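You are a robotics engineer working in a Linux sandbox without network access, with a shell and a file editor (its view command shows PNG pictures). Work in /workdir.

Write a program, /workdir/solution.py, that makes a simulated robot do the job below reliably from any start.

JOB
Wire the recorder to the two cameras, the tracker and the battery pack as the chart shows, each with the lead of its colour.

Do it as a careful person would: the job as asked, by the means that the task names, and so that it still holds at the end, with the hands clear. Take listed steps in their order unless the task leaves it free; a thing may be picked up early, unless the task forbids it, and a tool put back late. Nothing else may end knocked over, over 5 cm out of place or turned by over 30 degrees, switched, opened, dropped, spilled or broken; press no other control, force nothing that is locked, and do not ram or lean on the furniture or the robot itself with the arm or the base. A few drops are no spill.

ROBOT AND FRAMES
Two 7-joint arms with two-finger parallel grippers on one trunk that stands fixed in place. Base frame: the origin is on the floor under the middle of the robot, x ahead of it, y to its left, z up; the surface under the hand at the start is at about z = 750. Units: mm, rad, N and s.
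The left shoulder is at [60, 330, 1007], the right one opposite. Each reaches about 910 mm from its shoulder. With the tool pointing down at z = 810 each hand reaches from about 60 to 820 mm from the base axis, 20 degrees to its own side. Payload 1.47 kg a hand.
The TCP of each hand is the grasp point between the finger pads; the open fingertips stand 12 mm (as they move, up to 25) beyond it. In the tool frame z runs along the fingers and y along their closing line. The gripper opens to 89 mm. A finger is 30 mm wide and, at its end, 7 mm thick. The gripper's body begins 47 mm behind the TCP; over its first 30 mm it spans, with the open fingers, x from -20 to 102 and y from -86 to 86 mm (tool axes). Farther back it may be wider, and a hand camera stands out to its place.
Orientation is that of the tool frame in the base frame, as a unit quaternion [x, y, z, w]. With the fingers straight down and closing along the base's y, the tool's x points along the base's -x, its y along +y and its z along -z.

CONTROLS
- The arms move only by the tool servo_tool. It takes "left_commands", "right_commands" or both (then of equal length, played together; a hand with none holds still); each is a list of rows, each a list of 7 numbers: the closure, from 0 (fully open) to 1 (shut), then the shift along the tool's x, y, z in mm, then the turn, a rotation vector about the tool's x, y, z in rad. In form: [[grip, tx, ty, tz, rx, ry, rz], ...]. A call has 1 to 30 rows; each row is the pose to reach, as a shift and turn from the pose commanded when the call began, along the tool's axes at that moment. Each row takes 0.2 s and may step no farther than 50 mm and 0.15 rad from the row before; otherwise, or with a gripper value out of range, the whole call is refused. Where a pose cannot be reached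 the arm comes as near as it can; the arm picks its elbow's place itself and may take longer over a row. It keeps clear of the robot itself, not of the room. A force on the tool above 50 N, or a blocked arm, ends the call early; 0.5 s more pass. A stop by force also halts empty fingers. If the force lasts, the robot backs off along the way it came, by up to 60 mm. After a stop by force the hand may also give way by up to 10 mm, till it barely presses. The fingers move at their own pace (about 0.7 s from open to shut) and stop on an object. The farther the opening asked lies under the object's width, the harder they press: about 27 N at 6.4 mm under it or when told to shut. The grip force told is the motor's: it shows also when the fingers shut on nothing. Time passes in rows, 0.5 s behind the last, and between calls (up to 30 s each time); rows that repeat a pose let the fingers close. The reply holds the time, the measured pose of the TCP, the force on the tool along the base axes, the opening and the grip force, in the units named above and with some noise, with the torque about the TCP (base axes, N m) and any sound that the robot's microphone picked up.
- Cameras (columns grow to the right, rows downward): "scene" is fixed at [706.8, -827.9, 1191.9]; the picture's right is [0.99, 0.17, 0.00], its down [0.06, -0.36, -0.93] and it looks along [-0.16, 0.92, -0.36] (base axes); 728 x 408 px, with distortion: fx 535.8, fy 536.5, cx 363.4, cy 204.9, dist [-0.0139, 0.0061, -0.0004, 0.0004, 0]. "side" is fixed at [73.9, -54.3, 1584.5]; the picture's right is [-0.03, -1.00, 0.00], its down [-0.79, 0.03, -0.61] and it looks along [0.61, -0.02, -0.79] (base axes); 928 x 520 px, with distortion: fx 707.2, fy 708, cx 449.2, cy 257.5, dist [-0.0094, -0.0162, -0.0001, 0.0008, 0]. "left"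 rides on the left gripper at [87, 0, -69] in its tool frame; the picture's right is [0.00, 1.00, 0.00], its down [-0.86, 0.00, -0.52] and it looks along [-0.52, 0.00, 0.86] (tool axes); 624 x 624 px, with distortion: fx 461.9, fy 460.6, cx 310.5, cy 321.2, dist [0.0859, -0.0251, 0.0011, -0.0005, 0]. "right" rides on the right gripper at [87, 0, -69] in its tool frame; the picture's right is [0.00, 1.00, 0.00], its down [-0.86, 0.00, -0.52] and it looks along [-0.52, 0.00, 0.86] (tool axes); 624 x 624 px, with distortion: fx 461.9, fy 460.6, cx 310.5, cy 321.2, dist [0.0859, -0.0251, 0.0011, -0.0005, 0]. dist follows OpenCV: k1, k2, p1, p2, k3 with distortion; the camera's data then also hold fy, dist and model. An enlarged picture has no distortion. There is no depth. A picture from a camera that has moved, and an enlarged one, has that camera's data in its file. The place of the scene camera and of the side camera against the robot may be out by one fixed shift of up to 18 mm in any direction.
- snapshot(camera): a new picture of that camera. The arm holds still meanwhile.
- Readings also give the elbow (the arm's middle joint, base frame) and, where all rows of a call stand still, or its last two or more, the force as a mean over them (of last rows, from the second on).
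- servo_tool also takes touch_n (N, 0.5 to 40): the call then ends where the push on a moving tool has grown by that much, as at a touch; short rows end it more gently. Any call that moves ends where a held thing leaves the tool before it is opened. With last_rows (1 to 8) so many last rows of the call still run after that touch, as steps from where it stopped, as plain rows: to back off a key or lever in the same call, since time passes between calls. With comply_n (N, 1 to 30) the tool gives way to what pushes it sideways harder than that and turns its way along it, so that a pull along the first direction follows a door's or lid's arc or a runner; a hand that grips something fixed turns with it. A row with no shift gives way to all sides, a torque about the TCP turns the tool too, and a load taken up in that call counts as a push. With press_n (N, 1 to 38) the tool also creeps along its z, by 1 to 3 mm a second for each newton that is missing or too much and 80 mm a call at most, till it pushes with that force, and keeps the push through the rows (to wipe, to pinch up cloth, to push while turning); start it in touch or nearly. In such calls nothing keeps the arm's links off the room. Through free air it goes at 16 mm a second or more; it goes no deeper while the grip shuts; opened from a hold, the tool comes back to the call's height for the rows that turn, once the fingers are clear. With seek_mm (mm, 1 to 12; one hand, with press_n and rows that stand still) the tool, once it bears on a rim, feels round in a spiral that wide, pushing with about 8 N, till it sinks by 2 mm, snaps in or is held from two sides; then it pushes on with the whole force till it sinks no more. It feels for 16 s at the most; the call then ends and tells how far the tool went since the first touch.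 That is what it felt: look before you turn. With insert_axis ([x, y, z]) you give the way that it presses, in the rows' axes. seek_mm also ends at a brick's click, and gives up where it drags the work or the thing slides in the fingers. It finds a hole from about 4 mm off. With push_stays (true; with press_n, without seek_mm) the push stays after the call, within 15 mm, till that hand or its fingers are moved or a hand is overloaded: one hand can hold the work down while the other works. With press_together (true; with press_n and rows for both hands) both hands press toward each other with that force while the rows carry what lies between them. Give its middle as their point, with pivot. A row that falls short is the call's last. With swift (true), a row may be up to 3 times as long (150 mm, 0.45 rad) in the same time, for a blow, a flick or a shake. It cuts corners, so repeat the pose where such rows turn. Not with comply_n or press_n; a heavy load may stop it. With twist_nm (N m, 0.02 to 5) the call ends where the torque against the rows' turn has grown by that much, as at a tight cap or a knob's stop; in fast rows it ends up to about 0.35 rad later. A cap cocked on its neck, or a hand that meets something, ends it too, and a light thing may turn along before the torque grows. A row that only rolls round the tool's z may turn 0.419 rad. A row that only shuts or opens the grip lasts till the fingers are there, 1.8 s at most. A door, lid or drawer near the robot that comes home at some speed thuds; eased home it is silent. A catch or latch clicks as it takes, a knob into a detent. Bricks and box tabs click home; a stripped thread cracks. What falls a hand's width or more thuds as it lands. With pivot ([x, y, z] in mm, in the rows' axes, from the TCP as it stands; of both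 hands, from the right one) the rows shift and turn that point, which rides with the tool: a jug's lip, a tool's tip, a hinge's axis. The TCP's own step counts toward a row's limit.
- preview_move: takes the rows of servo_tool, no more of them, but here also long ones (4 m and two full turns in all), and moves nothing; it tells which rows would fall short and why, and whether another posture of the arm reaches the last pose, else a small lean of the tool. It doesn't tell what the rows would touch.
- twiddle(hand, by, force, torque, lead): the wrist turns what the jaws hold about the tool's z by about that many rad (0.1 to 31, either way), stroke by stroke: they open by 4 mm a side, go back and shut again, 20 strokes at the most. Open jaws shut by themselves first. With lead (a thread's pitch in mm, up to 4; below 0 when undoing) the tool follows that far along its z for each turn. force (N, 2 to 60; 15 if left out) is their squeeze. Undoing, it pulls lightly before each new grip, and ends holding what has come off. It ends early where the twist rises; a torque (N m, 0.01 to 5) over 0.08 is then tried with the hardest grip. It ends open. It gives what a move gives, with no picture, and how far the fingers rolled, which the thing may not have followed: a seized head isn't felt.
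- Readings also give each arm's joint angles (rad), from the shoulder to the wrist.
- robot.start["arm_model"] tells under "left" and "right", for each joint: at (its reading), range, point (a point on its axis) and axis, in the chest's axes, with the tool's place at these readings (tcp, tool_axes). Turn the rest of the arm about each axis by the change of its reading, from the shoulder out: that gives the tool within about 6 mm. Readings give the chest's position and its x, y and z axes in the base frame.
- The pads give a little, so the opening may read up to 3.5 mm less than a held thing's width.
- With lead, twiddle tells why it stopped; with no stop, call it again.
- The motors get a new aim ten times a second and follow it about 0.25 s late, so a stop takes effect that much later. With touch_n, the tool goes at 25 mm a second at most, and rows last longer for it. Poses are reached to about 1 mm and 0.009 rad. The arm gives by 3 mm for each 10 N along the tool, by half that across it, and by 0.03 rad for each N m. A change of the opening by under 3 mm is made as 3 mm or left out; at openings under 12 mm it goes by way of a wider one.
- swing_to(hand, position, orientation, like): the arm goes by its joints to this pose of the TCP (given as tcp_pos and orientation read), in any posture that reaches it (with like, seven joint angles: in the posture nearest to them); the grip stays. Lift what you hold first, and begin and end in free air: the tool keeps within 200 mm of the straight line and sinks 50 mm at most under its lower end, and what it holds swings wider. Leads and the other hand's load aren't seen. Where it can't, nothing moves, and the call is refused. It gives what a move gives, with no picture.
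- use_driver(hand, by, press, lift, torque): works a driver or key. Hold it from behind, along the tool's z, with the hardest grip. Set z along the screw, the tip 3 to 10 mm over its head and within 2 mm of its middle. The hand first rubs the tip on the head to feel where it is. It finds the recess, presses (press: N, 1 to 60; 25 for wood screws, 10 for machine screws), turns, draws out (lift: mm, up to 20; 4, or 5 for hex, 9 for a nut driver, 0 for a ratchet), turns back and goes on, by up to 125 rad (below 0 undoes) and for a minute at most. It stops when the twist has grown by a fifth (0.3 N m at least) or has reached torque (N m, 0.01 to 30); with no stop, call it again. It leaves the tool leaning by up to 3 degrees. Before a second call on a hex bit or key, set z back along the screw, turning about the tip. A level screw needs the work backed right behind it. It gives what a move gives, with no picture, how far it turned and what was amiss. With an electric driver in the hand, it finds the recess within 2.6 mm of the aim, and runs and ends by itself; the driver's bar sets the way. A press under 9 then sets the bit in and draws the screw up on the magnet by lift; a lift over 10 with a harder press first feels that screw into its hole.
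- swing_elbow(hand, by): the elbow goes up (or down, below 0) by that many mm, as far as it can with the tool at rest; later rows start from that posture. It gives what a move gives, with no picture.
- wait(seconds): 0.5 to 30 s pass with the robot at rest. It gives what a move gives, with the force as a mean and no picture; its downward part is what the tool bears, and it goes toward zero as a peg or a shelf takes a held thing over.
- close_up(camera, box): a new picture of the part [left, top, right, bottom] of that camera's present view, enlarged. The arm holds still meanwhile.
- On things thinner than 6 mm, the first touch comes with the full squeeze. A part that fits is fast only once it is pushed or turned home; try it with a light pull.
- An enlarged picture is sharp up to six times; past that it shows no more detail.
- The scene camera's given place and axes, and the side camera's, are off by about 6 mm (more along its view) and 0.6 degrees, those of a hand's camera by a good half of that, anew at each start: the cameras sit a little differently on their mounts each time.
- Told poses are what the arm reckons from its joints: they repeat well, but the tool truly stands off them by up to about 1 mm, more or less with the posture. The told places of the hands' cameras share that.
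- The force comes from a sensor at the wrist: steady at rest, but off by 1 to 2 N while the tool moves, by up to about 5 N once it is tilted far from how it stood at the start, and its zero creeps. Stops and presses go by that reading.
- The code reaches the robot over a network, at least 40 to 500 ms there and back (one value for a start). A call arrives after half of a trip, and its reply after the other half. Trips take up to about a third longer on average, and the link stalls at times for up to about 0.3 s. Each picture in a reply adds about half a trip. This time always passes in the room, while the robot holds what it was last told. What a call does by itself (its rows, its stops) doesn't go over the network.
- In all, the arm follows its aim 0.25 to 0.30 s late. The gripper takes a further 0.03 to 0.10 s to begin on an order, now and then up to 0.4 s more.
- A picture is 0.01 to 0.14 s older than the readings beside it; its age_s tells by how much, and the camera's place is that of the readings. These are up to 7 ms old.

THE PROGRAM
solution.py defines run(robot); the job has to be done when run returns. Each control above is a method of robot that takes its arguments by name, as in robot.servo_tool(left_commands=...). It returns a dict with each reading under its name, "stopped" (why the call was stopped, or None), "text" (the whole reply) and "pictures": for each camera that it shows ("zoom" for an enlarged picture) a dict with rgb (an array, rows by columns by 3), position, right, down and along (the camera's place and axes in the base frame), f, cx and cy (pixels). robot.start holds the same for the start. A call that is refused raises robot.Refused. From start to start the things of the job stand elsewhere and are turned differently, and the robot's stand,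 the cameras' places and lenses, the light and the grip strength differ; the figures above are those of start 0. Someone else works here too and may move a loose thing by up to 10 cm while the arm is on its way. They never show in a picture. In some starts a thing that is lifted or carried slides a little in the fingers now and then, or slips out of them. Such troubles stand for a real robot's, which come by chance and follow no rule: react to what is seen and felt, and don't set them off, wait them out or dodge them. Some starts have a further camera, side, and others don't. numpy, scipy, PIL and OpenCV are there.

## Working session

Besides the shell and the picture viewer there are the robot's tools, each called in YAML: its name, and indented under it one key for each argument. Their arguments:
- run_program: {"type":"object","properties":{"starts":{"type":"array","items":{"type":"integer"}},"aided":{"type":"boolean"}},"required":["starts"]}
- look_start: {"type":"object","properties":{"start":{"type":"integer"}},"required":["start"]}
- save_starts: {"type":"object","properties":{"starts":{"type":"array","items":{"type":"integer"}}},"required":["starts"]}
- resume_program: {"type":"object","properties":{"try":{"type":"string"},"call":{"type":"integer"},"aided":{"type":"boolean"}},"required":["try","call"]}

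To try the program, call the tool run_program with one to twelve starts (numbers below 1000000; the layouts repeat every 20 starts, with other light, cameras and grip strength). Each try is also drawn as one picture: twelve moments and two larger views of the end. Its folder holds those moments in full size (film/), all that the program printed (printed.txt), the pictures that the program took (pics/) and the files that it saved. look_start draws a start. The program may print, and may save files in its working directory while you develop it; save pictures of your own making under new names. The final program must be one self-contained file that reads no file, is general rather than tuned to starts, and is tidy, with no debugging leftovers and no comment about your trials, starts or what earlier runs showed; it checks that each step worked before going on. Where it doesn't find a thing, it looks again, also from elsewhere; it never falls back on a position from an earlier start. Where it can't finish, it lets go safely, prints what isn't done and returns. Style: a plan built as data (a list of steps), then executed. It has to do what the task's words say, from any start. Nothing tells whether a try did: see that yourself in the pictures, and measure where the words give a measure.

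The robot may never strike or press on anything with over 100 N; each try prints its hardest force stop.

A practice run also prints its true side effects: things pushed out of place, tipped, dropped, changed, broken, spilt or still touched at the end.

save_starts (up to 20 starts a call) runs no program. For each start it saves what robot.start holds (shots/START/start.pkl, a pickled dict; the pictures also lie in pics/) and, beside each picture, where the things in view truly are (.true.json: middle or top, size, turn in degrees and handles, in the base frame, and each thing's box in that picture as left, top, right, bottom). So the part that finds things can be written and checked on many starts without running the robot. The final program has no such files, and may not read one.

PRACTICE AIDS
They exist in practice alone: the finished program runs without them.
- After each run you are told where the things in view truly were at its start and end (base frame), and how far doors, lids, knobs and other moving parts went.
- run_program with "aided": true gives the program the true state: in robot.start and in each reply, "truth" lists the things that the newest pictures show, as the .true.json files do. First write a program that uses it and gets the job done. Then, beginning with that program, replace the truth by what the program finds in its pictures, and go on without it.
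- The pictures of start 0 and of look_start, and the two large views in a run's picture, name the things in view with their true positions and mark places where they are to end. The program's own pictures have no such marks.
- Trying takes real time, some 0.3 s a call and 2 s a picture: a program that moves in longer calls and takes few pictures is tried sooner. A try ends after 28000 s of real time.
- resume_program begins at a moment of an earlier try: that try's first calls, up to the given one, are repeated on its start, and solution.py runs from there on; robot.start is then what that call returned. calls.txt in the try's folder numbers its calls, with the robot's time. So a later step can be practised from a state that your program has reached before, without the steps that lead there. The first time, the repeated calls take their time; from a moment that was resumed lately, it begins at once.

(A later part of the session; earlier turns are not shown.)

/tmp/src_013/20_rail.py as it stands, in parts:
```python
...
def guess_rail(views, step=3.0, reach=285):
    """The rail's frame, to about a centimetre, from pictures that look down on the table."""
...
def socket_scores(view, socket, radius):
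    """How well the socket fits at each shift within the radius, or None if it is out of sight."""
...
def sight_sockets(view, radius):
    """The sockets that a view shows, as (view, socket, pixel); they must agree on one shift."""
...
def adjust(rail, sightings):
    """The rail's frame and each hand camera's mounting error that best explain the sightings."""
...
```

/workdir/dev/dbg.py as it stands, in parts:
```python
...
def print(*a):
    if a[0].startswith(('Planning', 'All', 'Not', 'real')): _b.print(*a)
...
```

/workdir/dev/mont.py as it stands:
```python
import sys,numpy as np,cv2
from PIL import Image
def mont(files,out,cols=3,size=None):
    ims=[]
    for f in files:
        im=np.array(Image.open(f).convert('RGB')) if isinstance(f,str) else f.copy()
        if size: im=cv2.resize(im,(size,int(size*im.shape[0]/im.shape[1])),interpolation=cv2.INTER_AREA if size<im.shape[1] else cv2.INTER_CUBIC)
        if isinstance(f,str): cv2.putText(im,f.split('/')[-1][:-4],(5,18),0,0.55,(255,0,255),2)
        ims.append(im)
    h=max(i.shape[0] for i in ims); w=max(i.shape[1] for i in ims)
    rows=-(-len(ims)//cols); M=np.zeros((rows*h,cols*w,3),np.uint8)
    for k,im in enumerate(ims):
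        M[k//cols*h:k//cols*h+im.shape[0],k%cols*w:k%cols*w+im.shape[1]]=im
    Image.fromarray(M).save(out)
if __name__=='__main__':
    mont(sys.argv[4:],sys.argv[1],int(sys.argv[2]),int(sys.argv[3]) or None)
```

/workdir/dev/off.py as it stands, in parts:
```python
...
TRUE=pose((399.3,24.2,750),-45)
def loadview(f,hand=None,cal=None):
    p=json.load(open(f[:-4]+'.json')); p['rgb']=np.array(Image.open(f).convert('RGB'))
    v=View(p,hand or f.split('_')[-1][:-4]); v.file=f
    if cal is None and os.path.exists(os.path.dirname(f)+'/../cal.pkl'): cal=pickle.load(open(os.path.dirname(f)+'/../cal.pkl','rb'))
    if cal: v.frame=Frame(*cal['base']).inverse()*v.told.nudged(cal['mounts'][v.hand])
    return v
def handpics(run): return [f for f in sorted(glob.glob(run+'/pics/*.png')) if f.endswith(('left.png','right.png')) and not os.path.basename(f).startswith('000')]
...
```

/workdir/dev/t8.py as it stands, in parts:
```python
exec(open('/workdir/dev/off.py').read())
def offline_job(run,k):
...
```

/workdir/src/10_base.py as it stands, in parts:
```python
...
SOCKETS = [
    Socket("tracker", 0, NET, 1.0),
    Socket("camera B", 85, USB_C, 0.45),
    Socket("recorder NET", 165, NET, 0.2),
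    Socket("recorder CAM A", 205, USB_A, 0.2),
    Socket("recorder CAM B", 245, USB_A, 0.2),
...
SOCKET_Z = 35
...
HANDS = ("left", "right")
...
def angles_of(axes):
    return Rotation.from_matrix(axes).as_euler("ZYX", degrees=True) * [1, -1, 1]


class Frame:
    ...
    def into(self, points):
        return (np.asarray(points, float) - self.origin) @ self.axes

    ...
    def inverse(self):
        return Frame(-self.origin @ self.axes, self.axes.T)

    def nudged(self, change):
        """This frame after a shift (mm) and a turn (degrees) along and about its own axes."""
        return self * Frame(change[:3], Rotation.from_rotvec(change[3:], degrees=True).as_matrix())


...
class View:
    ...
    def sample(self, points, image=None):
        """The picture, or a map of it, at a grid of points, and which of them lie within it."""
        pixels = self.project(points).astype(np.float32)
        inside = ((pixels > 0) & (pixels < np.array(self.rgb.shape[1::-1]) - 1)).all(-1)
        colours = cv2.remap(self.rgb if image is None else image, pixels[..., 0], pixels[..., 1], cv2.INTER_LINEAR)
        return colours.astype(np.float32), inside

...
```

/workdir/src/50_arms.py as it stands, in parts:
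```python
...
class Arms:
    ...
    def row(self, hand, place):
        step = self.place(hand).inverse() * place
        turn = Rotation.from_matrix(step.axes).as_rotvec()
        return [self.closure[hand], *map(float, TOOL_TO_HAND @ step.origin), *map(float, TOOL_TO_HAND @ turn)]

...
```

```bash
cd /workdir; cat dev/sub.py; grep -n -B6 -A6 -iE "stopped|force" runs/020_start22/log.txt | grep -iE -B6 -A6 "stop" | cut -c1-330 | head -60
```

```text
def sub(f,a,b):
    f='/workdir/src/'+f; s=open(f).read(); assert s.count(a)==1,(f,a,s.count(a)); open(f,'w').write(s.replace(a,b))

def between(f,a,b,new):
    f='/workdir/src/'+f; s=open(f).read(); i=s.index(a); j=s.index(b,i) if b else len(s); open(f,'w').write(s[:i]+new+s[j:])
120-150s 79 try_move<move<find_socket  | L [204.8 -52.3 90.7] [90.5 -0.8 -0.2] F[-0.4 -0.1 -0.2] w16.9/28 q[1.4 -1.1] e[-198 90 352]
121-80 look_in_hand<follow_slide<find_socket {'camera': 'left', 'box': [180, 326, 417, 562]}
122-     T r [205.0 -45.6 69.0] 91 t98; r [446.1 -56.2 98.0] 90 t89
123-SLIDE left [-1.59  0.    1.81] 5.595498156521106 0.11007719210065699
124-152s 81 try_move<move<put_down  | L [204.4 -52.8 94.5] [90.5 0.3 0.0] F[-0.5 -0.2 -0.1] w16.9/28 q[1.4 -1.1] e[-197 86 354]
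125-154s 82 try_move<move<put_down  | L [206.1 -51.3 45.1] [90.5 -0.2 0.1] F[-0.1 0.3 -0.4] w16.9/28 q[1.4 -1.1] e[-192 92 331]
126:156s 83 try_move<put_down<put_before {'touch_n': 4} | L [205.5 -52.9 28.9] [90.0 0.2 -0.1] F[0.1 -0.1 0.6] w16.9/28 q[1.3 -1.1] e[-190 92 326] || stopped in row 6 (left hand): the force on the tool changed by as much as was asked; the commanded pose now lies on the row's line, as far along as the tool got
127-157s 84 jaws<let_go<put_down  | L [205.4 -53.0 28.7] [90.0 0.2 -0.1] F[-0.2 -0.4 0.0] w25.9/0 q[1.3 -1.1] e[-190 92 326]
128-158s 85 shift<let_go<put_down  | L [205.3 -52.5 103.6] [90.0 0.2 -0.1] F[-0.4 -0.5 0.0] w25.9/0 q[1.4 -1.1] e[-198 84 359]
129-160s 86 jaws<look_at_plug<take  | L [205.3 -52.8 103.7] [90.0 0.2 -0.1] F[-0.2 -0.1 0.1] w34.9/0 q[1.4 -1.1] e[-198 84 359]
130-160s 87 try_move<look_from<look_at_plug  | L [205.1 -47.3 133.3] [90.5 -0.3 0.2] F[0.1 -0.2 0.2] w34.9/0 q[1.5 -1.1] e[-200 83 366]
131-162s 88 rest<look_from<look_at_plug {'seconds': 0.5} | L [205.1 -47.1 134.2] [90.5 -0.3 0.2] F[-0.1 -0.4 -0.3] w34.9/0 q[1.5 -1.1] e[-200 83 367] | R [445.8 -58.5 119.6] [-89.8 0.1 0.1] F[0.2 0.4 -0.2] w14.4/28 q[1.0 -0.8] e[143 -336 474]
132-89 look_from<look_at_plug<take {'camera': 'left'}
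--
621-510s 367 jaws<close_on<drag_clear  | L [122.8 249.4 134.7] [-179.6 0.3 -0.0] F[-0.3 -0.3 -0.3] w31.7/0 q[1.4 -0.0] e[-297 182 401]
622-511s 368 try_move<move<close_on  | L [123.5 248.1 100.4] [-179.7 -0.4 0.2] F[-0.4 -0.4 -0.2] w31.7/0 q[1.3 0.0] e[-297 189 392]
623-515s 369 try_move<close_on<drag_clear {'touch_n': 5} | L [122.3 248.8 29.4] [-179.7 0.1 0.0] F[0.1 -0.3 0.1] w31.7/0 q[1.2 0.0] e[-289 198 364]
624-516s 370 try_move<close_on<drag_clear {'touch_n': 5} | L [123.1 248.5 25.9] [-179.7 0.1 0.0] F[0.0 -0.1 0.0] w31.7/0 q[1.2 0.0] e[-288 198 362]
625-522s 371 jaws<close_on<drag_clear  | L [123.0 248.3 25.9] [-179.7 0.1 0.0] F[-1.5 0.5 2.7] w15.1/28 q[1.2 0.0] e[-288 198 362]
626-523s 372 try_move<drag_clear<make_ready {'touch_n': 8} | L [123.1 249.0 39.4] [-179.7 0.1 0.0] F[-0.1 -0.3 -0.3] w15.1/28 q[1.2 0.0] e[-289 197 368]
627:525s 373 try_move<drag_clear<make_ready {'touch_n': 8} | L [123.2 222.8 40.3] [-179.7 0.2 0.1] F[0.1 0.0 -0.3] w15.8/6 q[1.2 0.1] e[-289 193 376] || stops so far: 1, the hardest at 50 N / stopped in row 4 (left hand): the force on the tool passed its limit at 50 N (the readings are from after the stop); the commanded pose is
628:527s 374 try_move<drag_clear<make_ready {'touch_n': 8} | L [123.6 200.5 34.7] [-179.6 0.2 0.1] F[-0.1 -0.4 -0.3] w14.8/28 q[1.2 0.1] e[-287 189 379] || stops so far: 1, the hardest at 50 N / stopped in row 4 (left hand): the force on the tool changed by as much as was asked; the commanded pose now lies on the row's line, as 
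629-528s 375 jaws<let_go<drag_clear  | L [122.9 200.8 35.0] [-179.7 0.3 -0.0] F[-0.1 -0.3 -0.3] w24.8/0 q[1.2 0.1] e[-289 189 380] || stops so far: 1, the hardest at 50 N
630-529s 376 shift<let_go<drag_clear  | L [123.4 200.5 109.9] [-179.7 0.1 0.0] F[-0.4 -0.1 -0.1] w24.8/0 q[1.3 0.1] e[-298 176 411] || stops so far: 1, the hardest at 50 N
631-530s 377 try_move<rise<park  | L [123.4 201.3 129.5] [-179.7 0.1 0.0] F[-0.1 -0.5 -0.1] w24.8/0 q[1.3 0.1] e[-300 175 414] || stops so far: 1, the hardest at 50 N
632-533s 378 try_move<park<drag_clear  | L [-140.5 36.8 257.7] [175.5 -0.3 -0.4] F[-0.2 -0.2 0.0] w24.8/0 q[1.5 0.3] e[-549 158 474] || stops so far: 1, the hardest at 50 N
633-534s 379 jaws<survey<make_ready  | L [-140.4 36.8 257.5] [175.5 -0.0 -0.3] F[0.2 -0.2 0.0] w88.9/0 q[1.5 0.3] e[-548 159 474] || stops so far: 1, the hardest at 50 N
634-538s 380 try_move<look_from<survey  | L [90.2 14.1 235.6] [90.5 -31.2 0.3] F[0.0 0.0 -1.0] w88.9/0 q[1.5 -1.2] e[-323 217 371] || stops so far: 1, the hardest at 50 N
--
664-576s 398 try_move<move<close_on  | L [111.5 202.4 99.7] [-175.3 -0.2 -0.1] F[-0.2 -0.2 -0.1] w26.3/0 q[1.2 0.2] e[-309 182 414] || stops so far: 1, the hardest at 50 N
665-579s 399 try_move<close_on<drag_clear {'touch_n': 5} | L [111.7 201.1 30.8] [-175.3 -0.2 -0.1] F[-0.1 -0.4 0.0] w26.3/0 q[1.1 0.2] e[-298 193 386] || stops so far: 1, the hardest at 50 N
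666-580s 400 try_move<close_on<drag_clear {'touch_n': 5} | L [112.2 202.2 24.9] [-174.8 -0.0 0.4] F[0.1 -0.6 0.7] w26.3/0 q[1.1 0.2] e[-296 193 383] || stops so far: 1, the hardest at 50 N
667-582s 401 jaws<close_on<drag_clear  | L [111.9 202.6 25.0] [-174.8 0.0 0.3] F[-0.4 -0.1 -0.4] w13.7/28 q[1.1 0.2] e[-296 194 383] || stops so far: 1, the hardest at 50 N
668-584s 402 try_move<drag_clear<make_ready {'touch_n': 8} | L [111.4 202.4 39.7] [-175.2 0.2 -0.3] F[-0.1 -0.4 -0.7] w13.7/28 q[1.1 0.2] e[-298 190 391] || stops so far: 1, the hardest at 50 N
669-587s 403 try_move<drag_clear<make_ready {'touch_n': 8} | L [111.4 147.5 41.1] [-175.2 0.0 0.3] F[0.1 0.1 -0.6] w13.7/28 q[1.1 0.3] e[-296 182 399] || stops so far: 1, the hardest at 50 N
670:587s 404 try_move<drag_clear<make_ready {'touch_n': 8} | L [112.1 147.0 37.1] [-175.2 0.0 0.3] F[0.4 -0.3 0.3] w14.8/28 q[1.1 0.3] e[-294 182 398] || stops so far: 1, the hardest at 50 N / stopped in row 1 (left hand): the held thing left the tool; the commanded pose is now the measured one
671-588s 405 jaws<let_go<drag_clear  | L [112.1 146.8 37.2] [-175.2 -0.0 0.4] F[0.0 -0.3 -0.3] w24.8/0 q[1.1 0.3] e[-294 182 398] || stops so far: 1, the hardest at 50 N
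672-590s 406 shift<let_go<drag_clear  | L [111.2 147.9 112.7] [-175.3 -0.0 0.4] F[0.0 -0.4 -0.2] w24.8/0 q[1.2 0.3] e[-308 169 429] || stops so far: 1, the hardest at 50 N
673-591s 407 try_move<rise<park  | L [111.6 147.4 128.8] [-175.2 -0.0 0.4] F[0.0 -0.6 -0.2] w24.8/0 q[1.3 0.3] e[-310 168 432] || stops so far: 1, the hardest at 50 N
674-593s 408 try_move<park<drag_clear  | L [-140.3 39.3 259.0] [175.3 -0.0 0.0] F[-0.1 -0.1 -0.3] w24.8/0 q[1.5 0.3] e[-547 164 470] || stops so far: 1, the hardest at 50 N
675-595s 409 jaws<survey<make_ready  | L [-140.1 39.4 259.1] [175.3 0.1 0.0] F[-0.1 -0.1 -0.4] w88.6/0 q[1.5 0.3] e[-545 165 470] || stops so far: 1, the hardest at 50 N
676-598s 410 try_move<look_from<survey  | L [90.2 13.0 235.6] [90.3 -30.9 -0.0] F[0.4 0.1 -1.1] w88.9/0 q[1.5 -1.2] e[-322 218 367] || stops so far: 1, the hardest at 50 N
--
749-     T 
750-SEEN blue USB-C False [182.73 158.34   5.  ] 157.27461591925228 0.11020583314489239
751-GRASP [186.42 156.8   25.9 ] [157.27  -0.     0.  ] 25 37.7
752-699s 460 jaws<close_on<pick  | L [180.8 161.6 133.5] [157.7 0.3 -0.3] F[-0.1 -0.4 0.0] w25.6/0 q[1.4 -0.3] e[-245 142 384] || stops so far: 1, the hardest at 50 N
753-700s 461 try_move<move<close_on  | L [184.6 156.6 99.6] [157.7 -0.1 0.2] F[-0.2 -0.2 0.1] w25.6/0 q[1.4 -0.3] e[-240 147 372] || stops so far: 1, the hardest at 50 N
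754-704s 462 try_move<close_on<pick {'touch_n': 5} | L [185.7 157.3 30.6] [157.7 -0.1 0.2] F[-0.3 -0.6 0.2] w25.6/0 q[1.2 -0.2] e[-234 154 344] || stops so far: 1, the hardest at 50 N
755:705s 463 try_move<close_on<pick {'touch_n': 5} | L [185.9 157.2 28.5] [157.7 -0.1 -0.3] F[-0.1 -0.6 1.1] w25.6/0 q[1.2 -0.2] e[-234 154 344] || stops so far: 1, the hardest at 50 N / stopped in row 3 (left hand): the force on the tool changed by as much as was asked; the commanded pose now lies on the row's line, as far alon
756-706s 464 jaws<close_on<pick  | L [185.8 157.1 28.7] [157.7 -0.1 -0.2] F[-0.3 -0.7 0.5] w14.0/28 q[1.2 -0.2] e[-234 154 344] || stops so far: 1, the hardest at 50 N
757-708s 465 try_move<move<pick  | L [185.3 157.0 103.5] [157.6 -0.1 -0.3] F[-0.1 -0.4 0.0] w14.0/28 q[1.4 -0.3] e[-241 144 375] || stops so far: 1, the hardest at 50 N
758-466 look_in_hand<sits_well<take {'camera': 'left', 'box': [183, 320, 415, 551]}
759-     T y [409.3 256.3 7.0] 29 t90; y [55.8 143.2 7.0] 181 t90; b [535.9 211.8 5.0] 18 t90; b [179.5 159.5 80.0] 158 t89
760-GRIP left USB-C 14.0 [ 20.66   0.   -24.55] 1.1 0.3 [-4.67  0.76  2.04] [  1.39 -13.51   0.08] 0.27
761-STEP take its other plug
```

```bash
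cd /workdir; grep -nE "^(STEP|TROUBLE|CAL)|look_from" runs/020_start24/log.txt | cut -c1-200 | head -90; ls runs/020_start24/pics | head -40
```

```text
1:STEP find the rail
4:16s 3 try_move<look_from<find_rail  | R [336.4 -30.4 190.7] [-25.6 10.2 -0.1] F[-0.3 0.3 -0.2] w88.7/0 q[1.1 -1.5] e[95 -376 518]
5:18s 4 try_move<look_from<find_rail  | R [291.5 -27.3 172.8] [25.4 14.3 -0.3] F[0.7 0.3 -0.1] w88.7/0 q[0.8 -2.3] e[67 -411 538]
6:19s 5 rest<look_from<find_rail {'seconds': 0.5} | L [-143.9 47.7 260.1] [174.8 0.0 0.3] F[-0.1 0.4 -0.4] w88.7/0 q[1.5 0.3] e[-550 169 464] | R [291.4 -27.2 172.7] [25.2 14.3 -0.2] F[0.6 0.4 -0.1] w
7:6 look_from<find_rail<execute {'camera': 'right'}
9:24s 7 try_move<look_from<find_rail  | R [393.4 -24.8 156.9] [-128.2 12.2 -0.2] F[-0.1 -0.1 0.3] w88.7/0 q[1.5 -0.0] e[152 -308 445]
10:27s 8 try_move<look_from<find_rail  | R [453.0 -23.3 146.7] [140.1 11.3 0.1] F[0.1 0.2 0.1] w88.7/0 q[1.3 1.3] e[158 -316 447]
11:28s 9 rest<look_from<find_rail {'seconds': 0.5} | L [-144.0 47.8 260.1] [174.8 0.0 0.3] F[0.1 0.4 -0.3] w88.7/0 q[1.5 0.3] e[-550 169 464] | R [453.0 -23.7 146.6] [140.2 11.3 0.1] F[-0.1 0.2 0.0] w
12:10 look_from<find_rail<execute {'camera': 'right'}
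14:30s 11 try_move<look_from<find_rail  | R [388.2 -60.2 124.4] [100.0 27.0 -0.2] F[-0.0 0.3 -0.6] w88.7/0 q[0.7 1.6] e[98 -378 519]
15:31s 12 rest<look_from<find_rail {'seconds': 0.5} | L [-144.0 47.8 260.1] [174.8 0.0 0.3] F[0.1 0.3 -0.2] w88.7/0 q[1.5 0.3] e[-550 169 464] | R [388.2 -60.1 124.5] [100.0 26.9 -0.2] F[0.2 0.2 -0.5]
16:13 look_from<find_rail<execute {'camera': 'right'}
18:33s 14 try_move<look_from<find_rail  | R [307.5 -19.0 134.9] [114.8 7.3 -0.1] F[0.5 -0.2 -0.3] w88.7/0 q[0.9 1.9] e[71 -357 516]
19:34s 15 rest<look_from<find_rail {'seconds': 0.5} | L [-143.9 47.7 260.1] [174.8 0.0 0.3] F[0.1 0.4 -0.2] w88.7/0 q[1.5 0.3] e[-550 169 464] | R [307.4 -18.9 134.9] [114.9 7.2 -0.1] F[0.4 0.2 -0.2] 
20:16 look_from<find_rail<execute {'camera': 'right'}
22:TROUBLE the sockets are not where the rail seemed to be
23:STEP find the rail
26:40s 19 try_move<look_from<overview  | L [-81.0 167.4 377.5] [-134.7 -31.2 0.1] F[0.2 0.8 0.0] w88.7/0 q[1.3 1.0] e[-584 107 492]
27:41s 20 rest<look_from<overview {'seconds': 0.5} | L [-81.0 166.9 377.1] [-134.7 -31.2 0.1] F[0.1 0.1 -0.5] w88.7/0 q[1.3 1.0] e[-584 107 492] | R [306.7 -18.0 280.2] [114.8 7.1 0.1] F[0.1 0.4 0.1] 
28:21 look_from<overview<find_rail {'camera': 'left'}
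30:46s 22 try_move<look_from<overview  | R [202.8 -115.0 375.0] [-134.6 -31.1 0.2] F[0.8 0.2 -0.6] w88.7/0 q[1.0 0.7] e[18 -612 529]
31:46s 23 rest<look_from<overview {'seconds': 0.5} | L [-80.8 167.0 376.9] [-134.9 -31.2 0.0] F[0.3 0.4 -0.2] w88.7/0 q[1.3 1.0] e[-584 107 492] | R [203.1 -115.0 375.3] [-134.9 -31.1 0.0] F[0.8 0.6 -
32:24 look_from<overview<find_rail {'camera': 'right'}
35:56s 26 try_move<look_from<find_rail  | R [335.2 -54.1 218.9] [-11.8 3.6 -0.1] F[0.1 0.4 0.2] w88.7/0 q[1.2 -2.2] e[18 -345 517]
36:58s 27 try_move<look_from<find_rail  | R [376.7 -35.6 174.3] [24.9 13.9 0.1] F[0.4 0.2 -0.2] w88.7/0 q[0.8 -2.9] e[26 -338 512]
37:59s 28 rest<look_from<find_rail {'seconds': 0.5} | L [-58.7 39.5 259.7] [174.9 -0.0 0.1] F[-0.2 0.4 -0.6] w88.7/0 q[1.4 0.2] e[-474 139 506] | R [376.3 -35.4 174.3] [24.7 13.9 0.2] F[0.8 0.4 -0.5] 
38:29 look_from<find_rail<execute {'camera': 'right'}
40:65s 30 try_move<look_from<find_rail  | R [479.8 -34.9 156.5] [-133.3 11.6 0.1] F[-0.2 -0.4 0.6] w88.7/0 q[1.9 -0.1] e[221 -290 318]
41:66s 31 try_move<look_from<find_rail  | R [479.7 -35.1 156.2] [-133.3 11.6 0.1] F[0.1 -0.1 0.4] w88.7/0 q[1.9 -0.1] e[221 -290 318] || right hand out of reach, approached as far as the arm can: row 
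42:66s 32 rest<look_from<find_rail {'seconds': 0.5} | L [-58.7 39.5 259.7] [174.9 -0.0 0.1] F[-0.1 0.4 -0.5] w88.7/0 q[1.4 0.2] e[-474 139 506] | R [479.7 -35.1 156.2] [-133.3 11.6 0.1] F[0.1 -0.3 0.4
43:33 look_from<find_rail<execute {'camera': 'right'}
45:71s 34 try_move<look_from<find_rail  | R [473.6 -69.4 124.6] [100.0 26.9 0.1] F[0.4 0.6 -0.3] w88.7/0 q[0.8 1.6] e[159 -380 490]
46:72s 35 rest<look_from<find_rail {'seconds': 0.5} | L [-58.7 39.5 259.7] [174.9 -0.0 0.1] F[-0.0 0.7 -0.6] w88.7/0 q[1.4 0.2] e[-474 139 506] | R [473.5 -69.2 124.3] [100.1 26.8 0.1] F[0.3 0.7 -0.5]
47:36 look_from<find_rail<execute {'camera': 'right'}
49:74s 37 try_move<look_from<find_rail  | R [393.6 -25.7 134.8] [114.8 7.4 -0.3] F[0.0 0.0 -0.1] w88.7/0 q[1.0 1.9] e[124 -348 493]
50:75s 38 rest<look_from<find_rail {'seconds': 0.5} | L [-58.6 39.4 259.7] [174.9 -0.0 0.1] F[-0.0 0.6 -0.6] w88.7/0 q[1.4 0.2] e[-474 139 506] | R [393.7 -25.7 134.8] [114.8 7.4 -0.3] F[0.1 0.0 0.0] 
51:39 look_from<find_rail<execute {'camera': 'right'}
53:TROUBLE the sockets are not where the rail seemed to be
54:STEP find the rail
57:80s 42 try_move<look_from<overview  | L [-10.1 266.5 337.3] [-135.1 -31.2 -0.0] F[-0.6 0.4 -0.6] w88.7/0 q[1.0 0.8] e[-514 108 518]
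58:82s 43 rest<look_from<overview {'seconds': 0.5} | L [-10.1 266.4 337.0] [-135.1 -31.3 -0.3] F[-0.3 0.1 -0.6] w88.7/0 q[1.0 0.8] e[-513 107 518] | R [393.1 -25.4 280.1] [114.8 7.4 -0.3] F[-0.1 0.1 0
59:44 look_from<overview<find_rail {'camera': 'left'}
61:86s 45 try_move<look_from<overview  | R [300.6 -44.2 336.3] [-134.4 -30.9 0.4] F[1.0 0.7 -0.5] w88.7/0 q[0.7 0.4] e[10 -495 555]
62:87s 46 rest<look_from<overview {'seconds': 0.5} | L [-10.1 266.4 337.0] [-135.1 -31.3 -0.3] F[-0.3 0.1 -0.3] w88.7/0 q[1.0 0.8] e[-513 107 518] | R [300.9 -44.1 336.3] [-134.5 -30.9 0.4] F[0.9 0.8 
63:47 look_from<overview<find_rail {'camera': 'right'}
66:96s 49 try_move<look_from<find_rail  | R [373.9 -79.9 190.1] [-77.5 10.3 -0.1] F[0.2 -0.4 0.0] w88.7/0 q[1.3 -0.9] e[83 -348 508]
67:98s 50 try_move<look_from<find_rail  | R [348.6 -42.6 173.8] [-27.1 13.9 0.2] F[1.1 0.4 -0.3] w88.7/0 q[1.0 -1.6] e[71 -359 518]
68:99s 51 rest<look_from<find_rail {'seconds': 0.5} | L [-10.1 266.4 337.0] [-135.1 -31.3 -0.3] F[-0.2 0.1 -0.5] w88.7/0 q[1.0 0.8] e[-513 107 518] | R [348.5 -42.6 172.8] [-27.0 13.8 0.1] F[0.4 0.4 -
69:52 look_from<find_rail<execute {'camera': 'right'}
71:104s 53 try_move<look_from<find_rail  | R [414.0 -123.4 156.7] [174.5 12.0 0.4] F[0.4 -0.4 0.0] w88.7/0 q[1.3 0.5] e[104 -333 492]
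72:106s 54 try_move<look_from<find_rail  | R [451.6 -168.1 148.2] [88.3 11.0 -0.0] F[0.5 0.1 -0.1] w88.7/0 q[0.9 1.8] e[71 -352 513]
73:108s 55 rest<look_from<find_rail {'seconds': 0.5} | L [-10.1 266.4 337.0] [-135.1 -31.3 -0.3] F[-0.3 0.3 -0.4] w88.7/0 q[1.0 0.8] e[-513 107 518] | R [451.7 -168.0 148.2] [88.5 11.0 -0.2] F[0.6 0.1
74:56 look_from<find_rail<execute {'camera': 'right'}
76:110s 57 try_move<look_from<find_rail  | R [382.8 -139.3 124.5] [47.8 27.2 0.3] F[0.6 0.5 -0.7] w88.7/0 q[0.2 2.4] e[24 -398 540]
77:111s 58 rest<look_from<find_rail {'seconds': 0.5} | L [-10.1 266.4 337.0] [-135.1 -31.3 -0.3] F[-0.2 0.4 -0.3] w88.7/0 q[1.0 0.8] e[-513 107 518] | R [382.7 -139.2 124.5] [47.9 27.2 0.2] F[0.7 0.4 
78:59 look_from<find_rail<execute {'camera': 'right'}
80:113s 60 try_move<look_from<find_rail  | R [367.0 -49.5 134.4] [62.6 6.9 -0.1] F[0.7 0.6 0.0] w88.7/0 q[0.9 2.5] e[22 -308 492]
81:114s 61 rest<look_from<find_rail {'seconds': 0.5} | L [-10.2 266.4 337.1] [-135.1 -31.3 -0.3] F[-0.2 0.5 -0.3] w88.7/0 q[1.0 0.8] e[-513 107 518] | R [366.2 -49.1 134.5] [62.6 7.1 0.1] F[0.4 0.1 0.
82:62 look_from<find_rail<execute {'camera': 'right'}
84:TROUBLE the sockets are not where the rail seemed to be
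85:STEP find the rail
87:117s 64 try_move<look_from<overview  | L [-193.9 168.3 396.3] [-135.0 -31.0 0.1] F[-0.1 0.1 -0.1] w88.7/0 q[1.5 0.9] e[-670 94 428]
88:118s 65 rest<look_from<overview {'seconds': 0.5} | L [-194.0 168.5 396.5] [-135.0 -30.9 0.1] F[-0.1 0.4 -0.2] w88.7/0 q[1.5 0.9] e[-670 94 428] | R [366.8 -49.1 279.5] [62.8 6.7 -0.0] F[-0.0 0.1 0.
89:66 look_from<overview<find_rail {'camera': 'left'}
91:123s 67 try_move<look_from<overview  | R [234.5 -191.8 372.1] [-167.4 -23.6 -0.4] F[0.6 0.7 -0.2] w88.7/0 q[1.5 1.4] e[119 -628 498]
92:125s 68 try_move<look_from<overview  | R [201.9 -228.0 396.6] [-135.0 -30.9 0.4] F[0.6 0.6 -0.6] w88.7/0 q[1.6 0.9] e[158 -694 417]
93:126s 69 rest<look_from<overview {'seconds': 0.5} | L [-194.0 168.4 396.4] [-135.0 -30.9 0.1] F[-0.4 0.2 -0.2] w88.7/0 q[1.5 0.9] e[-670 94 428] | R [202.2 -228.0 396.5] [-135.2 -30.9 0.2] F[1.0 0.6
94:70 look_from<overview<find_rail {'camera': 'right'}
98:137s 73 try_move<look_from<find_rail  | R [340.4 -40.2 190.5] [-25.4 10.2 0.0] F[-0.0 0.1 0.4] w88.7/0 q[1.1 -1.6] e[94 -381 521]
99:139s 74 try_move<look_from<find_rail  | R [295.0 -34.8 172.6] [25.0 14.2 0.1] F[0.4 0.9 -0.4] w88.7/0 q[0.8 -2.3] e[66 -415 540]
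100:140s 75 rest<look_from<find_rail {'seconds': 0.5} | L [-139.4 38.9 259.9] [174.9 -0.3 0.0] F[-0.1 0.6 -0.8] w88.7/0 q[1.5 0.3] e[-549 157 474] | R [295.0 -34.6 172.6] [24.9 14.2 0.1] F[0.3 0.7 -0.
101:76 look_from<find_rail<execute {'camera': 'right'}
103:145s 77 try_move<look_from<find_rail  | R [396.3 -29.8 157.0] [-128.2 12.6 0.2] F[-0.4 -0.2 0.1] w88.7/0 q[1.5 -0.0] e[153 -309 445]
104:148s 78 try_move<look_from<find_rail  | R [457.1 -26.7 147.8] [139.9 11.3 -0.2] F[0.1 0.3 0.2] w88.7/0 q[1.2 1.3] e[160 -317 448]
105:149s 79 rest<look_from<find_rail {'seconds': 0.5} | L [-139.5 39.0 260.0] [174.9 -0.3 0.0] F[-0.1 0.4 -0.9] w88.7/0 q[1.5 0.3] e[-549 157 474] | R [457.3 -27.1 148.0] [140.1 11.2 -0.3] F[0.1 -0.1 
106:80 look_from<find_rail<execute {'camera': 'right'}
108:152s 81 try_move<look_from<find_rail  | R [391.9 -68.0 124.2] [99.7 26.7 -0.0] F[-0.1 0.5 0.0] w88.7/0 q[0.7 1.6] e[99 -381 519]
109:152s 82 rest<look_from<find_rail {'seconds': 0.5} | L [-139.5 39.0 260.0] [174.9 -0.3 0.0] F[-0.0 0.4 -0.6] w88.7/0 q[1.5 0.3] e[-549 157 474] | R [392.0 -68.2 124.0] [99.8 26.7 0.1] F[0.2 0.6 -0.
110:83 look_from<find_rail<execute {'camera': 'right'}
112:154s 84 try_move<look_from<find_rail  | R [312.2 -24.3 136.3] [114.9 7.0 -0.2] F[-0.1 0.2 -0.2] w88.7/0 q[0.9 1.9] e[71 -359 517]
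113:156s 85 rest<look_from<find_rail {'seconds': 0.5} | L [-139.7 39.0 260.0] [174.9 -0.3 0.0] F[-0.1 0.4 -0.6] w88.7/0 q[1.5 0.3] e[-549 157 474] | R [312.4 -24.5 136.3] [114.9 7.0 -0.2] F[0.2 0.1 0.
114:86 look_from<find_rail<execute {'camera': 'right'}
117:162s 88 try_move<look_from<find_rail  | L [99.6 -67.7 158.1] [89.7 14.2 0.5] F[-0.5 0.1 -0.4] w88.7/0 q[1.4 -0.9] e[-264 82 458]
118:163s 89 rest<look_from<find_rail {'seconds': 0.5} | L [99.3 -67.5 158.2] [89.9 14.2 0.4] F[-0.1 0.1 -0.3] w88.7/0 q[1.4 -0.9] e[-265 83 458] | R [470.2 -49.5 240.6] [-169.9 0.1 0.0] F[-0.1 -0.0 0.
119:90 look_from<find_rail<execute {'camera': 'left'}
121:165s 91 try_move<look_from<find_rail  | L [42.2 -26.2 135.4] [54.8 9.0 -0.2] F[-0.4 -0.0 -0.6] w88.7/0 q[1.2 -1.4] e[-336 158 460]
122:166s 92 rest<look_from<find_rail {'seconds': 0.5} | L [42.6 -25.5 135.4] [55.0 9.0 -0.1] F[-0.3 0.7 -0.5] w88.7/0 q[1.2 -1.4] e[-336 158 460] | R [470.2 -49.5 240.6] [-169.9 0.1 0.0] F[0.1 -0.1 0.
123:93 look_from<find_rail<execute {'camera': 'left'}
125:169s 94 try_move<look_from<find_rail  | L [121.1 -75.5 119.1] [90.3 30.7 0.2] F[-0.5 0.1 -0.7] w88.7/0 q[1.6 -0.8] e[-221 31 430]
126:170s 95 rest<look_from<find_rail {'seconds': 0.5} | L [120.8 -75.8 119.2] [90.2 30.8 0.1] F[-0.4 0.1 -1.0] w88.7/0 q[1.6 -0.8] e[-221 31 431] | R [470.3 -49.6 240.6] [-169.9 0.1 0.0] F[0.1 -0.1 0.
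000_left.json
000_left.png
000_right.json
000_right.png
000_scene.json
000_scene.png
000_side.json
000_side.png
008_right.json
008_right.png
013_right.json
013_right.png
017_right.json
017_right.png
020_right.json
020_right.png
027_left.json
027_left.png
031_right.json
031_right.png
038_right.json
038_right.png
043_right.json
043_right.png
047_right.json
047_right.png
050_right.json
050_right.png
056_left.json
056_left.png
060_right.json
060_right.png
068_right.json
068_right.png
073_right.json
073_right.png
077_right.json
077_right.png
080_right.json
080_right.png
```

```bash
cd /workdir; cat dev/off.py; ls dev shots | head -80; python3 - <<'EOF'
import cv2,numpy as np
d='runs/020_start24/pics/'
ims=[cv2.resize(cv2.imread(d+n),(400,400)) for n in ['000_left.png','000_right.png','027_left.png','031_right.png','008_right.png','013_right.png','017_right.png','020_right.png']]
cv2.imwrite('v/a.png',np.vstack([np.hstack(ims[:4]),np.hstack(ims[4:])]))
EOF
```

```text
import sys,time,glob,json,pickle,os; sys.path.insert(0,'/workdir/dev')
from PIL import Image
exec(''.join(open(f).read() for f in sorted(glob.glob('/workdir/src/[0-8]*.py'))))
from mont import mont
np.set_printoptions(precision=2, suppress=True, linewidth=200)
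TRUE=pose((399.3,24.2,750),-45)
def loadview(f,hand=None,cal=None):
    p=json.load(open(f[:-4]+'.json')); p['rgb']=np.array(Image.open(f).convert('RGB'))
    v=View(p,hand or f.split('_')[-1][:-4]); v.file=f
    if cal is None and os.path.exists(os.path.dirname(f)+'/../cal.pkl'): cal=pickle.load(open(os.path.dirname(f)+'/../cal.pkl','rb'))
    if cal: v.frame=Frame(*cal['base']).inverse()*v.told.nudged(cal['mounts'][v.hand])
    return v
def handpics(run): return [f for f in sorted(glob.glob(run+'/pics/*.png')) if f.endswith(('left.png','right.png')) and not os.path.basename(f).startswith('000')]
KINDS=dict(red=[USB_A,USB_C],blue=[USB_A,USB_C],green=[BARREL],yellow=[NET])
def overlay(v,frame,size,S=4,half=None):
    pts=[v.project(frame.out(p)) for p in plug_parts(*size)]; c=np.concatenate(pts[:2]); m=(c.min(0)+c.max(0))/2
    half=half or int((c.max(0)-c.min(0)).max()*.75); o=(m-half).round(); S=400/(2*half)
    M=np.array([[S,0,-S*o[0]],[0,S,-S*o[1]]]); im=cv2.warpAffine(v.rgb,M,(400,400),flags=cv2.INTER_CUBIC)
    for p in pts: cv2.polylines(im,[(cv2.convexHull(((p-o)*S).astype(np.float32))*16).astype(np.int32)],True,(255,0,255),1,cv2.LINE_AA,4)
    return im
def LOG(*a): pass
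class FakeArms(Arms):
    def __init__(s):
        st=pickle.load(open('/workdir/shots/0/start.pkl','rb')); s.base=TRUE
        s.shoulders={h:np.array(st['chest position'])+st['arm_model'][h]['point'][0] for h in HANDS}; s.held={}
def surveys(run):
    """groups of four survey pictures, found by camera place"""
    want=[aimed((u,v,0),hd,0,340).out(CAMERA_AT) for h in HANDS for u,v,hd in SURVEY_VIEWS[h]]; out=[]; cur=[]
    for f in handpics(run):
        v=loadview(f)
        if np.linalg.norm(v.frame.origin-want[len(cur)])<40: cur.append(v)
        else: cur=[]
        if len(cur)==4: out.append(cur); cur=[]
    return out
def chart_of(run):
    for f in handpics(run)[7:11]:
        c=find_chart(loadview(f))
        if c and read_chart(loadview(f),c): return c
dev:
build.sh
dbg.py
geo.py
kin.py
lg.sh
lib0.py
lint.py
m1.py
m2.py
m3.py
m4.py
m5.py
mont.py
off.py
pr.sh
sub.py
t1.py
t2.py
t3.py
t4.py
t5.py
t6.py
t7.py
t8.py
x_probe.py
x_survey.py

shots:
0
1
10
11
12
13
14
15
16
17
18
19
2
3
4
5
6
7
8
9
```

View /workdir/v/a.png

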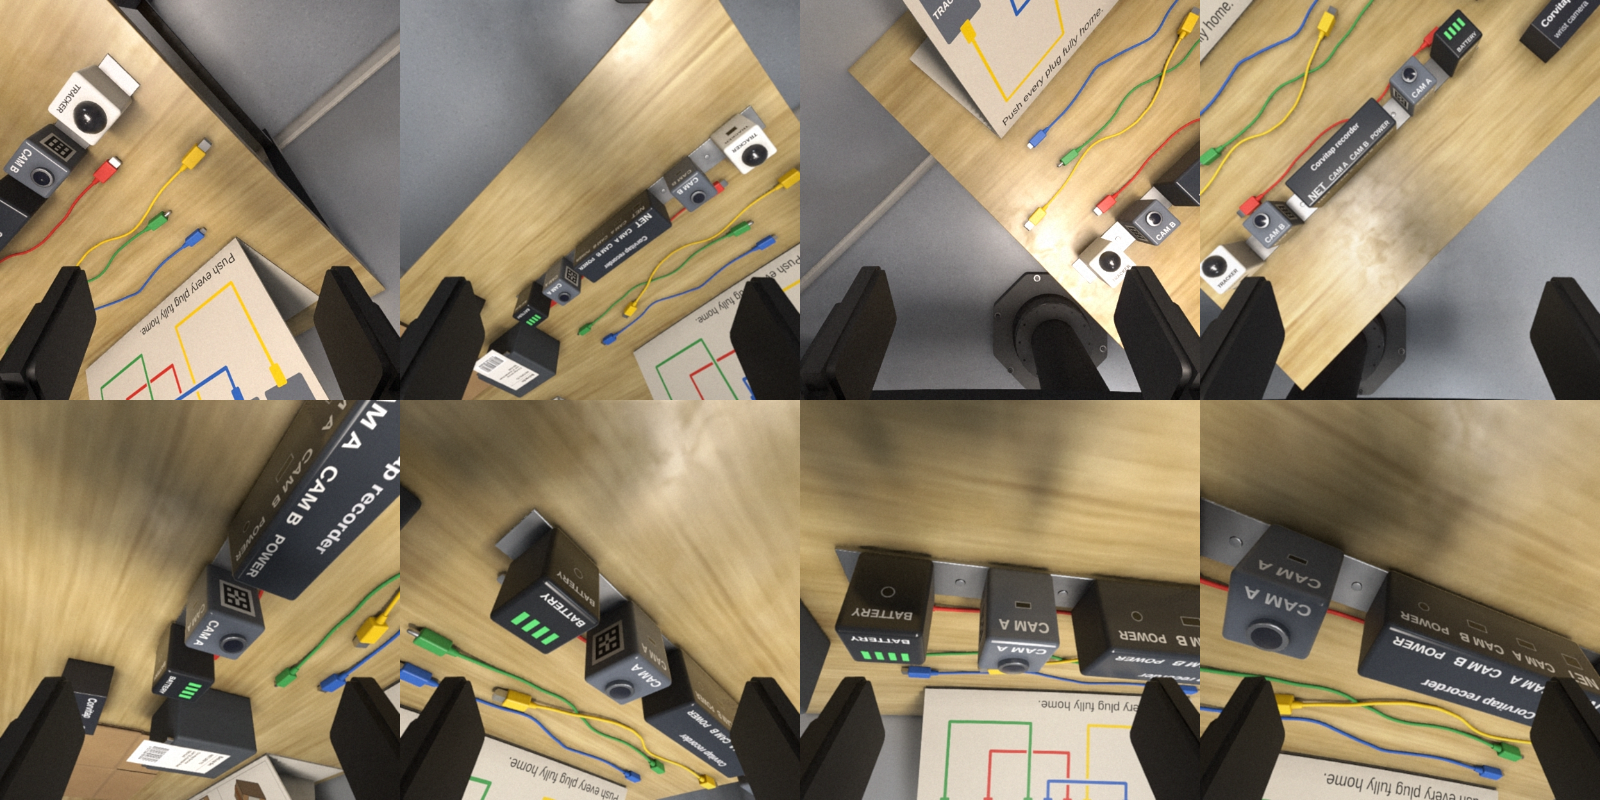

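```bash
cd /workdir; grep CAL runs/020_*/log.txt | cut -c1-260; cat > dev/t9.py <<'EOF'
exec(open('/workdir/dev/off.py').read())
run=sys.argv[1]
tiles=[]
fs=handpics(run)
for f in [fs[int(k)] for k in sys.argv[2:]]:
    v=loadview(f); row=[]
    for s in SOCKETS:
        sc=socket_scores(v,s,3)
        if sc is None: continue
        r,c=np.unravel_index(sc.argmax(),sc.shape)
        du,dz=np.meshgrid(np.arange(-60,61)/5,np.arange(-45,46)/5)
        face,_=v.sample(np.stack([s.u+du,0*du,SOCKET_Z-dz],-1))
        face=np.clip(face*110/face.mean(),0,255).astype(np.uint8)
        face=cv2.resize(face,None,fx=1.3,fy=1.3)
        cv2.putText(face,f'{s.u} {sc.max():.2f}',(2,12),0,.45,(255,255,0),1)
        tiles.append(face)
        row.append(f'{s.u}:{sc.max():.2f}({c/5-3:.1f},{r/5-3:.1f})')
    print(f[-13:],' '.join(row))
while len(tiles)%9: tiles.append(tiles[0]*0)
Image.fromarray(np.vstack([np.hstack(tiles[i:i+9]) for i in range(0,len(tiles),9)])).save('/workdir/v/a.png')
EOF
python3 dev/t9.py runs/020_start24 0 1 2 3 18 19 20 21 22 23 24 25
```

```text
runs/020_start20/log.txt:CAL [399.72  24.69 750.55] -45.26951694745241 {'left': array([-3.34,  3.38, -4.73, -0.23, -0.28, -0.18]), 'right': array([ 2.  ,  1.04,  4.97,  0.08, -0.29,  0.55])} 0.2249988592929526 [14, 12]
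runs/020_start21/log.txt:CAL [399.07  23.99 750.34] -44.96832221780706 {'left': array([ 0.86,  2.97, -3.45,  0.18,  0.33,  0.22]), 'right': array([ 0.99,  6.02,  2.48, -0.11,  0.05,  0.16])} 0.151219395528841 [14, 10]
runs/020_start22/log.txt:CAL [398.64  23.74 749.1 ] -44.617907052799055 {'left': array([ 2.58, -0.48, -3.77,  0.06,  0.36, -0.35]), 'right': array([-1.51,  0.82,  2.61, -0.66,  0.37, -0.09])} 0.1969371073317916 [14, 13]
runs/020_start23/log.txt:CAL [399.5   24.12 750.77] -45.0306891201841 {'left': array([ 2.9 ,  1.35, -1.59, -0.14,  0.04, -0.23]), 'right': array([ 4.1 , -0.25, -1.66, -0.05,  0.2 ,  0.22])} 0.42682773530670204 [14, 10]
runs/020_start24/log.txt:CAL [398.41  23.   749.29] -44.65890672324696 {'left': array([-3.66, -2.52, -4.05, -0.41,  0.34, -0.37]), 'right': array([-3.28, -4.51, 10.58, -0.12,  0.12, -0.37])} 0.3108961015764322 [15, 11]
runs/020_start26/log.txt:CAL [398.95  24.26 749.39] -44.93106989868996 {'left': array([-0.21, -4.32,  4.86,  0.01, -0.03, -0.35]), 'right': array([-0.06,  1.23,  2.73, -0.02, -0.13, -0.04])} 0.12990514930068287 [13, 11]
runs/020_start27/log.txt:CAL [399.39  25.23 750.92] -45.16968762951888 {'left': array([ 2.26,  0.65,  0.36, -0.02,  0.04,  0.1 ]), 'right': array([ 0.02,  0.77, -2.4 ,  0.36,  0.12,  0.33])} 0.31845488720892945 [14, 13]
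runs/020_start29/log.txt:CAL [399.07  23.45 750.65] -45.02831622327714 {'left': array([-2.56,  1.93,  3.13, -0.51, -0.07,  0.09]), 'right': array([ 3.53, -1.32, -0.37, -0.01, -0.  ,  0.09])} 0.3186764944558434 [12, 12]
008_right.png 245:0.80(0.2,0.0)
013_right.png 450:0.84(-0.2,-1.0)
017_right.png 285:0.94(0.2,0.0) 365:0.97(0.2,0.2) 450:0.95(0.0,0.4)
020_right.png 165:0.84(0.2,0.2) 205:0.84(0.4,0.2) 245:0.87(0.4,0.2) 285:0.88(0.2,0.4) 365:0.94(0.0,0.4)
098_right.png 245:0.83(0.0,0.2) 285:0.78(-0.2,0.4)
103_right.png 365:0.81(-1.0,-0.8) 450:0.83(-0.4,-1.0)
106_right.png 285:0.93(0.2,0.0) 365:0.97(0.0,0.2) 450:0.95(-0.2,0.4)
109_right.png 165:0.85(-0.2,0.0) 205:0.86(0.0,0.0) 245:0.87(0.2,0.0) 285:0.89(0.2,0.0) 365:0.94(0.2,0.0)
/114_left.png 0:0.98(-0.2,0.0) 85:0.93(-0.2,-0.2) 165:0.92(-0.2,-0.2) 205:0.94(0.0,-0.2) 245:0.93(0.0,-0.4)
/117_left.png 0:0.98(0.0,0.2) 85:0.92(0.2,0.0) 165:0.87(0.4,0.2) 205:0.09(2.6,3.0)
/121_left.png 0:0.97(0.0,-0.4) 85:0.96(0.0,-0.2) 165:0.97(0.0,-0.2) 205:0.94(0.2,-0.2) 245:0.95(0.2,-0.2)
/124_left.png 0:0.98(0.4,0.6) 85:0.91(0.0,0.4) 165:0.95(-0.2,0.2)
```

View /workdir/v/a.png

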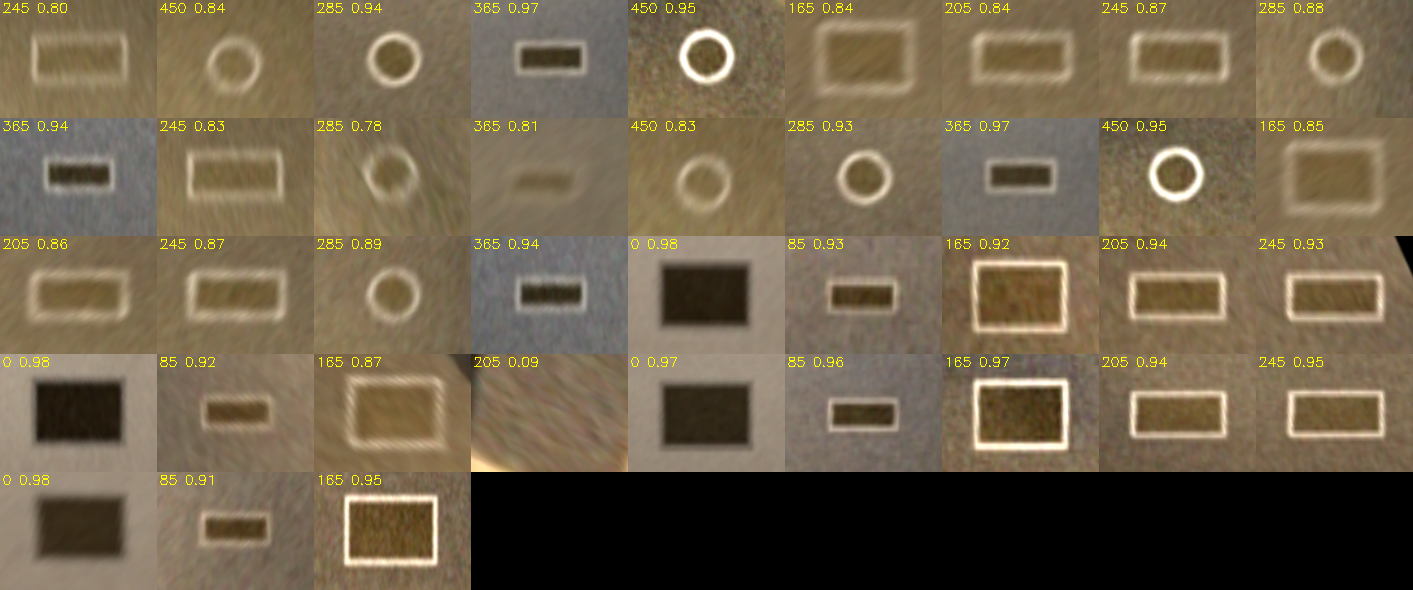

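```bash
cd /workdir; cat > dev/t10.py <<'EOF'
exec(open('/workdir/dev/off.py').read())
run=sys.argv[1]
fs=handpics(run)
vs=[loadview(run+f'/pics/000_{h}.png',cal=0) for h in HANDS]
base=guess_rail(vs); print('guess',TRUE.into(base.origin),angles_of(base.axes)[0])
mounts={h:np.zeros(6) for h in HANDS}; S=[]
for f in fs[:4]:
    v=loadview(f,cal=0); v.frame=base.inverse()*v.told.nudged(mounts[v.hand])
    for s in SOCKETS:
        sc=socket_scores(v,s,25)
        if sc is not None:
            r,c=np.unravel_index(sc.argmax(),sc.shape); print('   ',s.u,round(sc.max(),2),c/5-25,r/5-25)
    new=sight_sockets(v,10 if S else 16); S+=new
    if S: base,mounts,err=adjust(base,S); print(f[-13:],[s.u for _,s,_ in new],TRUE.into(base.origin),angles_of(base.axes)[0],mounts['right'],err)
for k in (4,10,16):
    vs=[loadview(f,cal=0) for f in fs[k:k+2]]
    base=guess_rail(vs); print('guess',TRUE.into(base.origin),angles_of(base.axes)[0])
EOF
python3 dev/t10.py runs/020_start24
```

```text
guess [-3.75  7.88  0.  ] -45.00000000000001
    245 0.62 1.8000000000000007 -6.399999999999999
    285 0.71 6.0 -6.399999999999999
    365 0.71 -18.6 -12.8
    450 0.62 -6.0 -13.0
    285 0.84 -8.600000000000001 -0.6000000000000014
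    365 0.88 -1.3999999999999986 -0.6000000000000014
    450 0.82 6.0 -0.8000000000000007
017_right.png [365] [-4.82  7.51 -0.  ] -45.09543068693901 [-0.03  0.    0.01 -0.   -0.    0.  ] 0.0002714642706109771
    165 0.68 -16.2 -5.800000000000001
    205 0.64 -12.0 -5.800000000000001
    245 0.63 -6.600000000000001 -5.800000000000001
    285 0.75 -3.0 -5.600000000000001
    365 0.81 6.0 -5.600000000000001
020_right.png [285] [-3.76 -6.13  0.15] -43.74902724515119 [ 0.09 -2.16  0.04  0.13  0.02 -0.01] 0.0918319103032843
guess [81.11 -0.6   0.  ] -45.00000000000001
guess [194.55 211.76   0.  ] -96.99999999999997
guess [ 0.5 -0.6  0. ] -45.00000000000001
```

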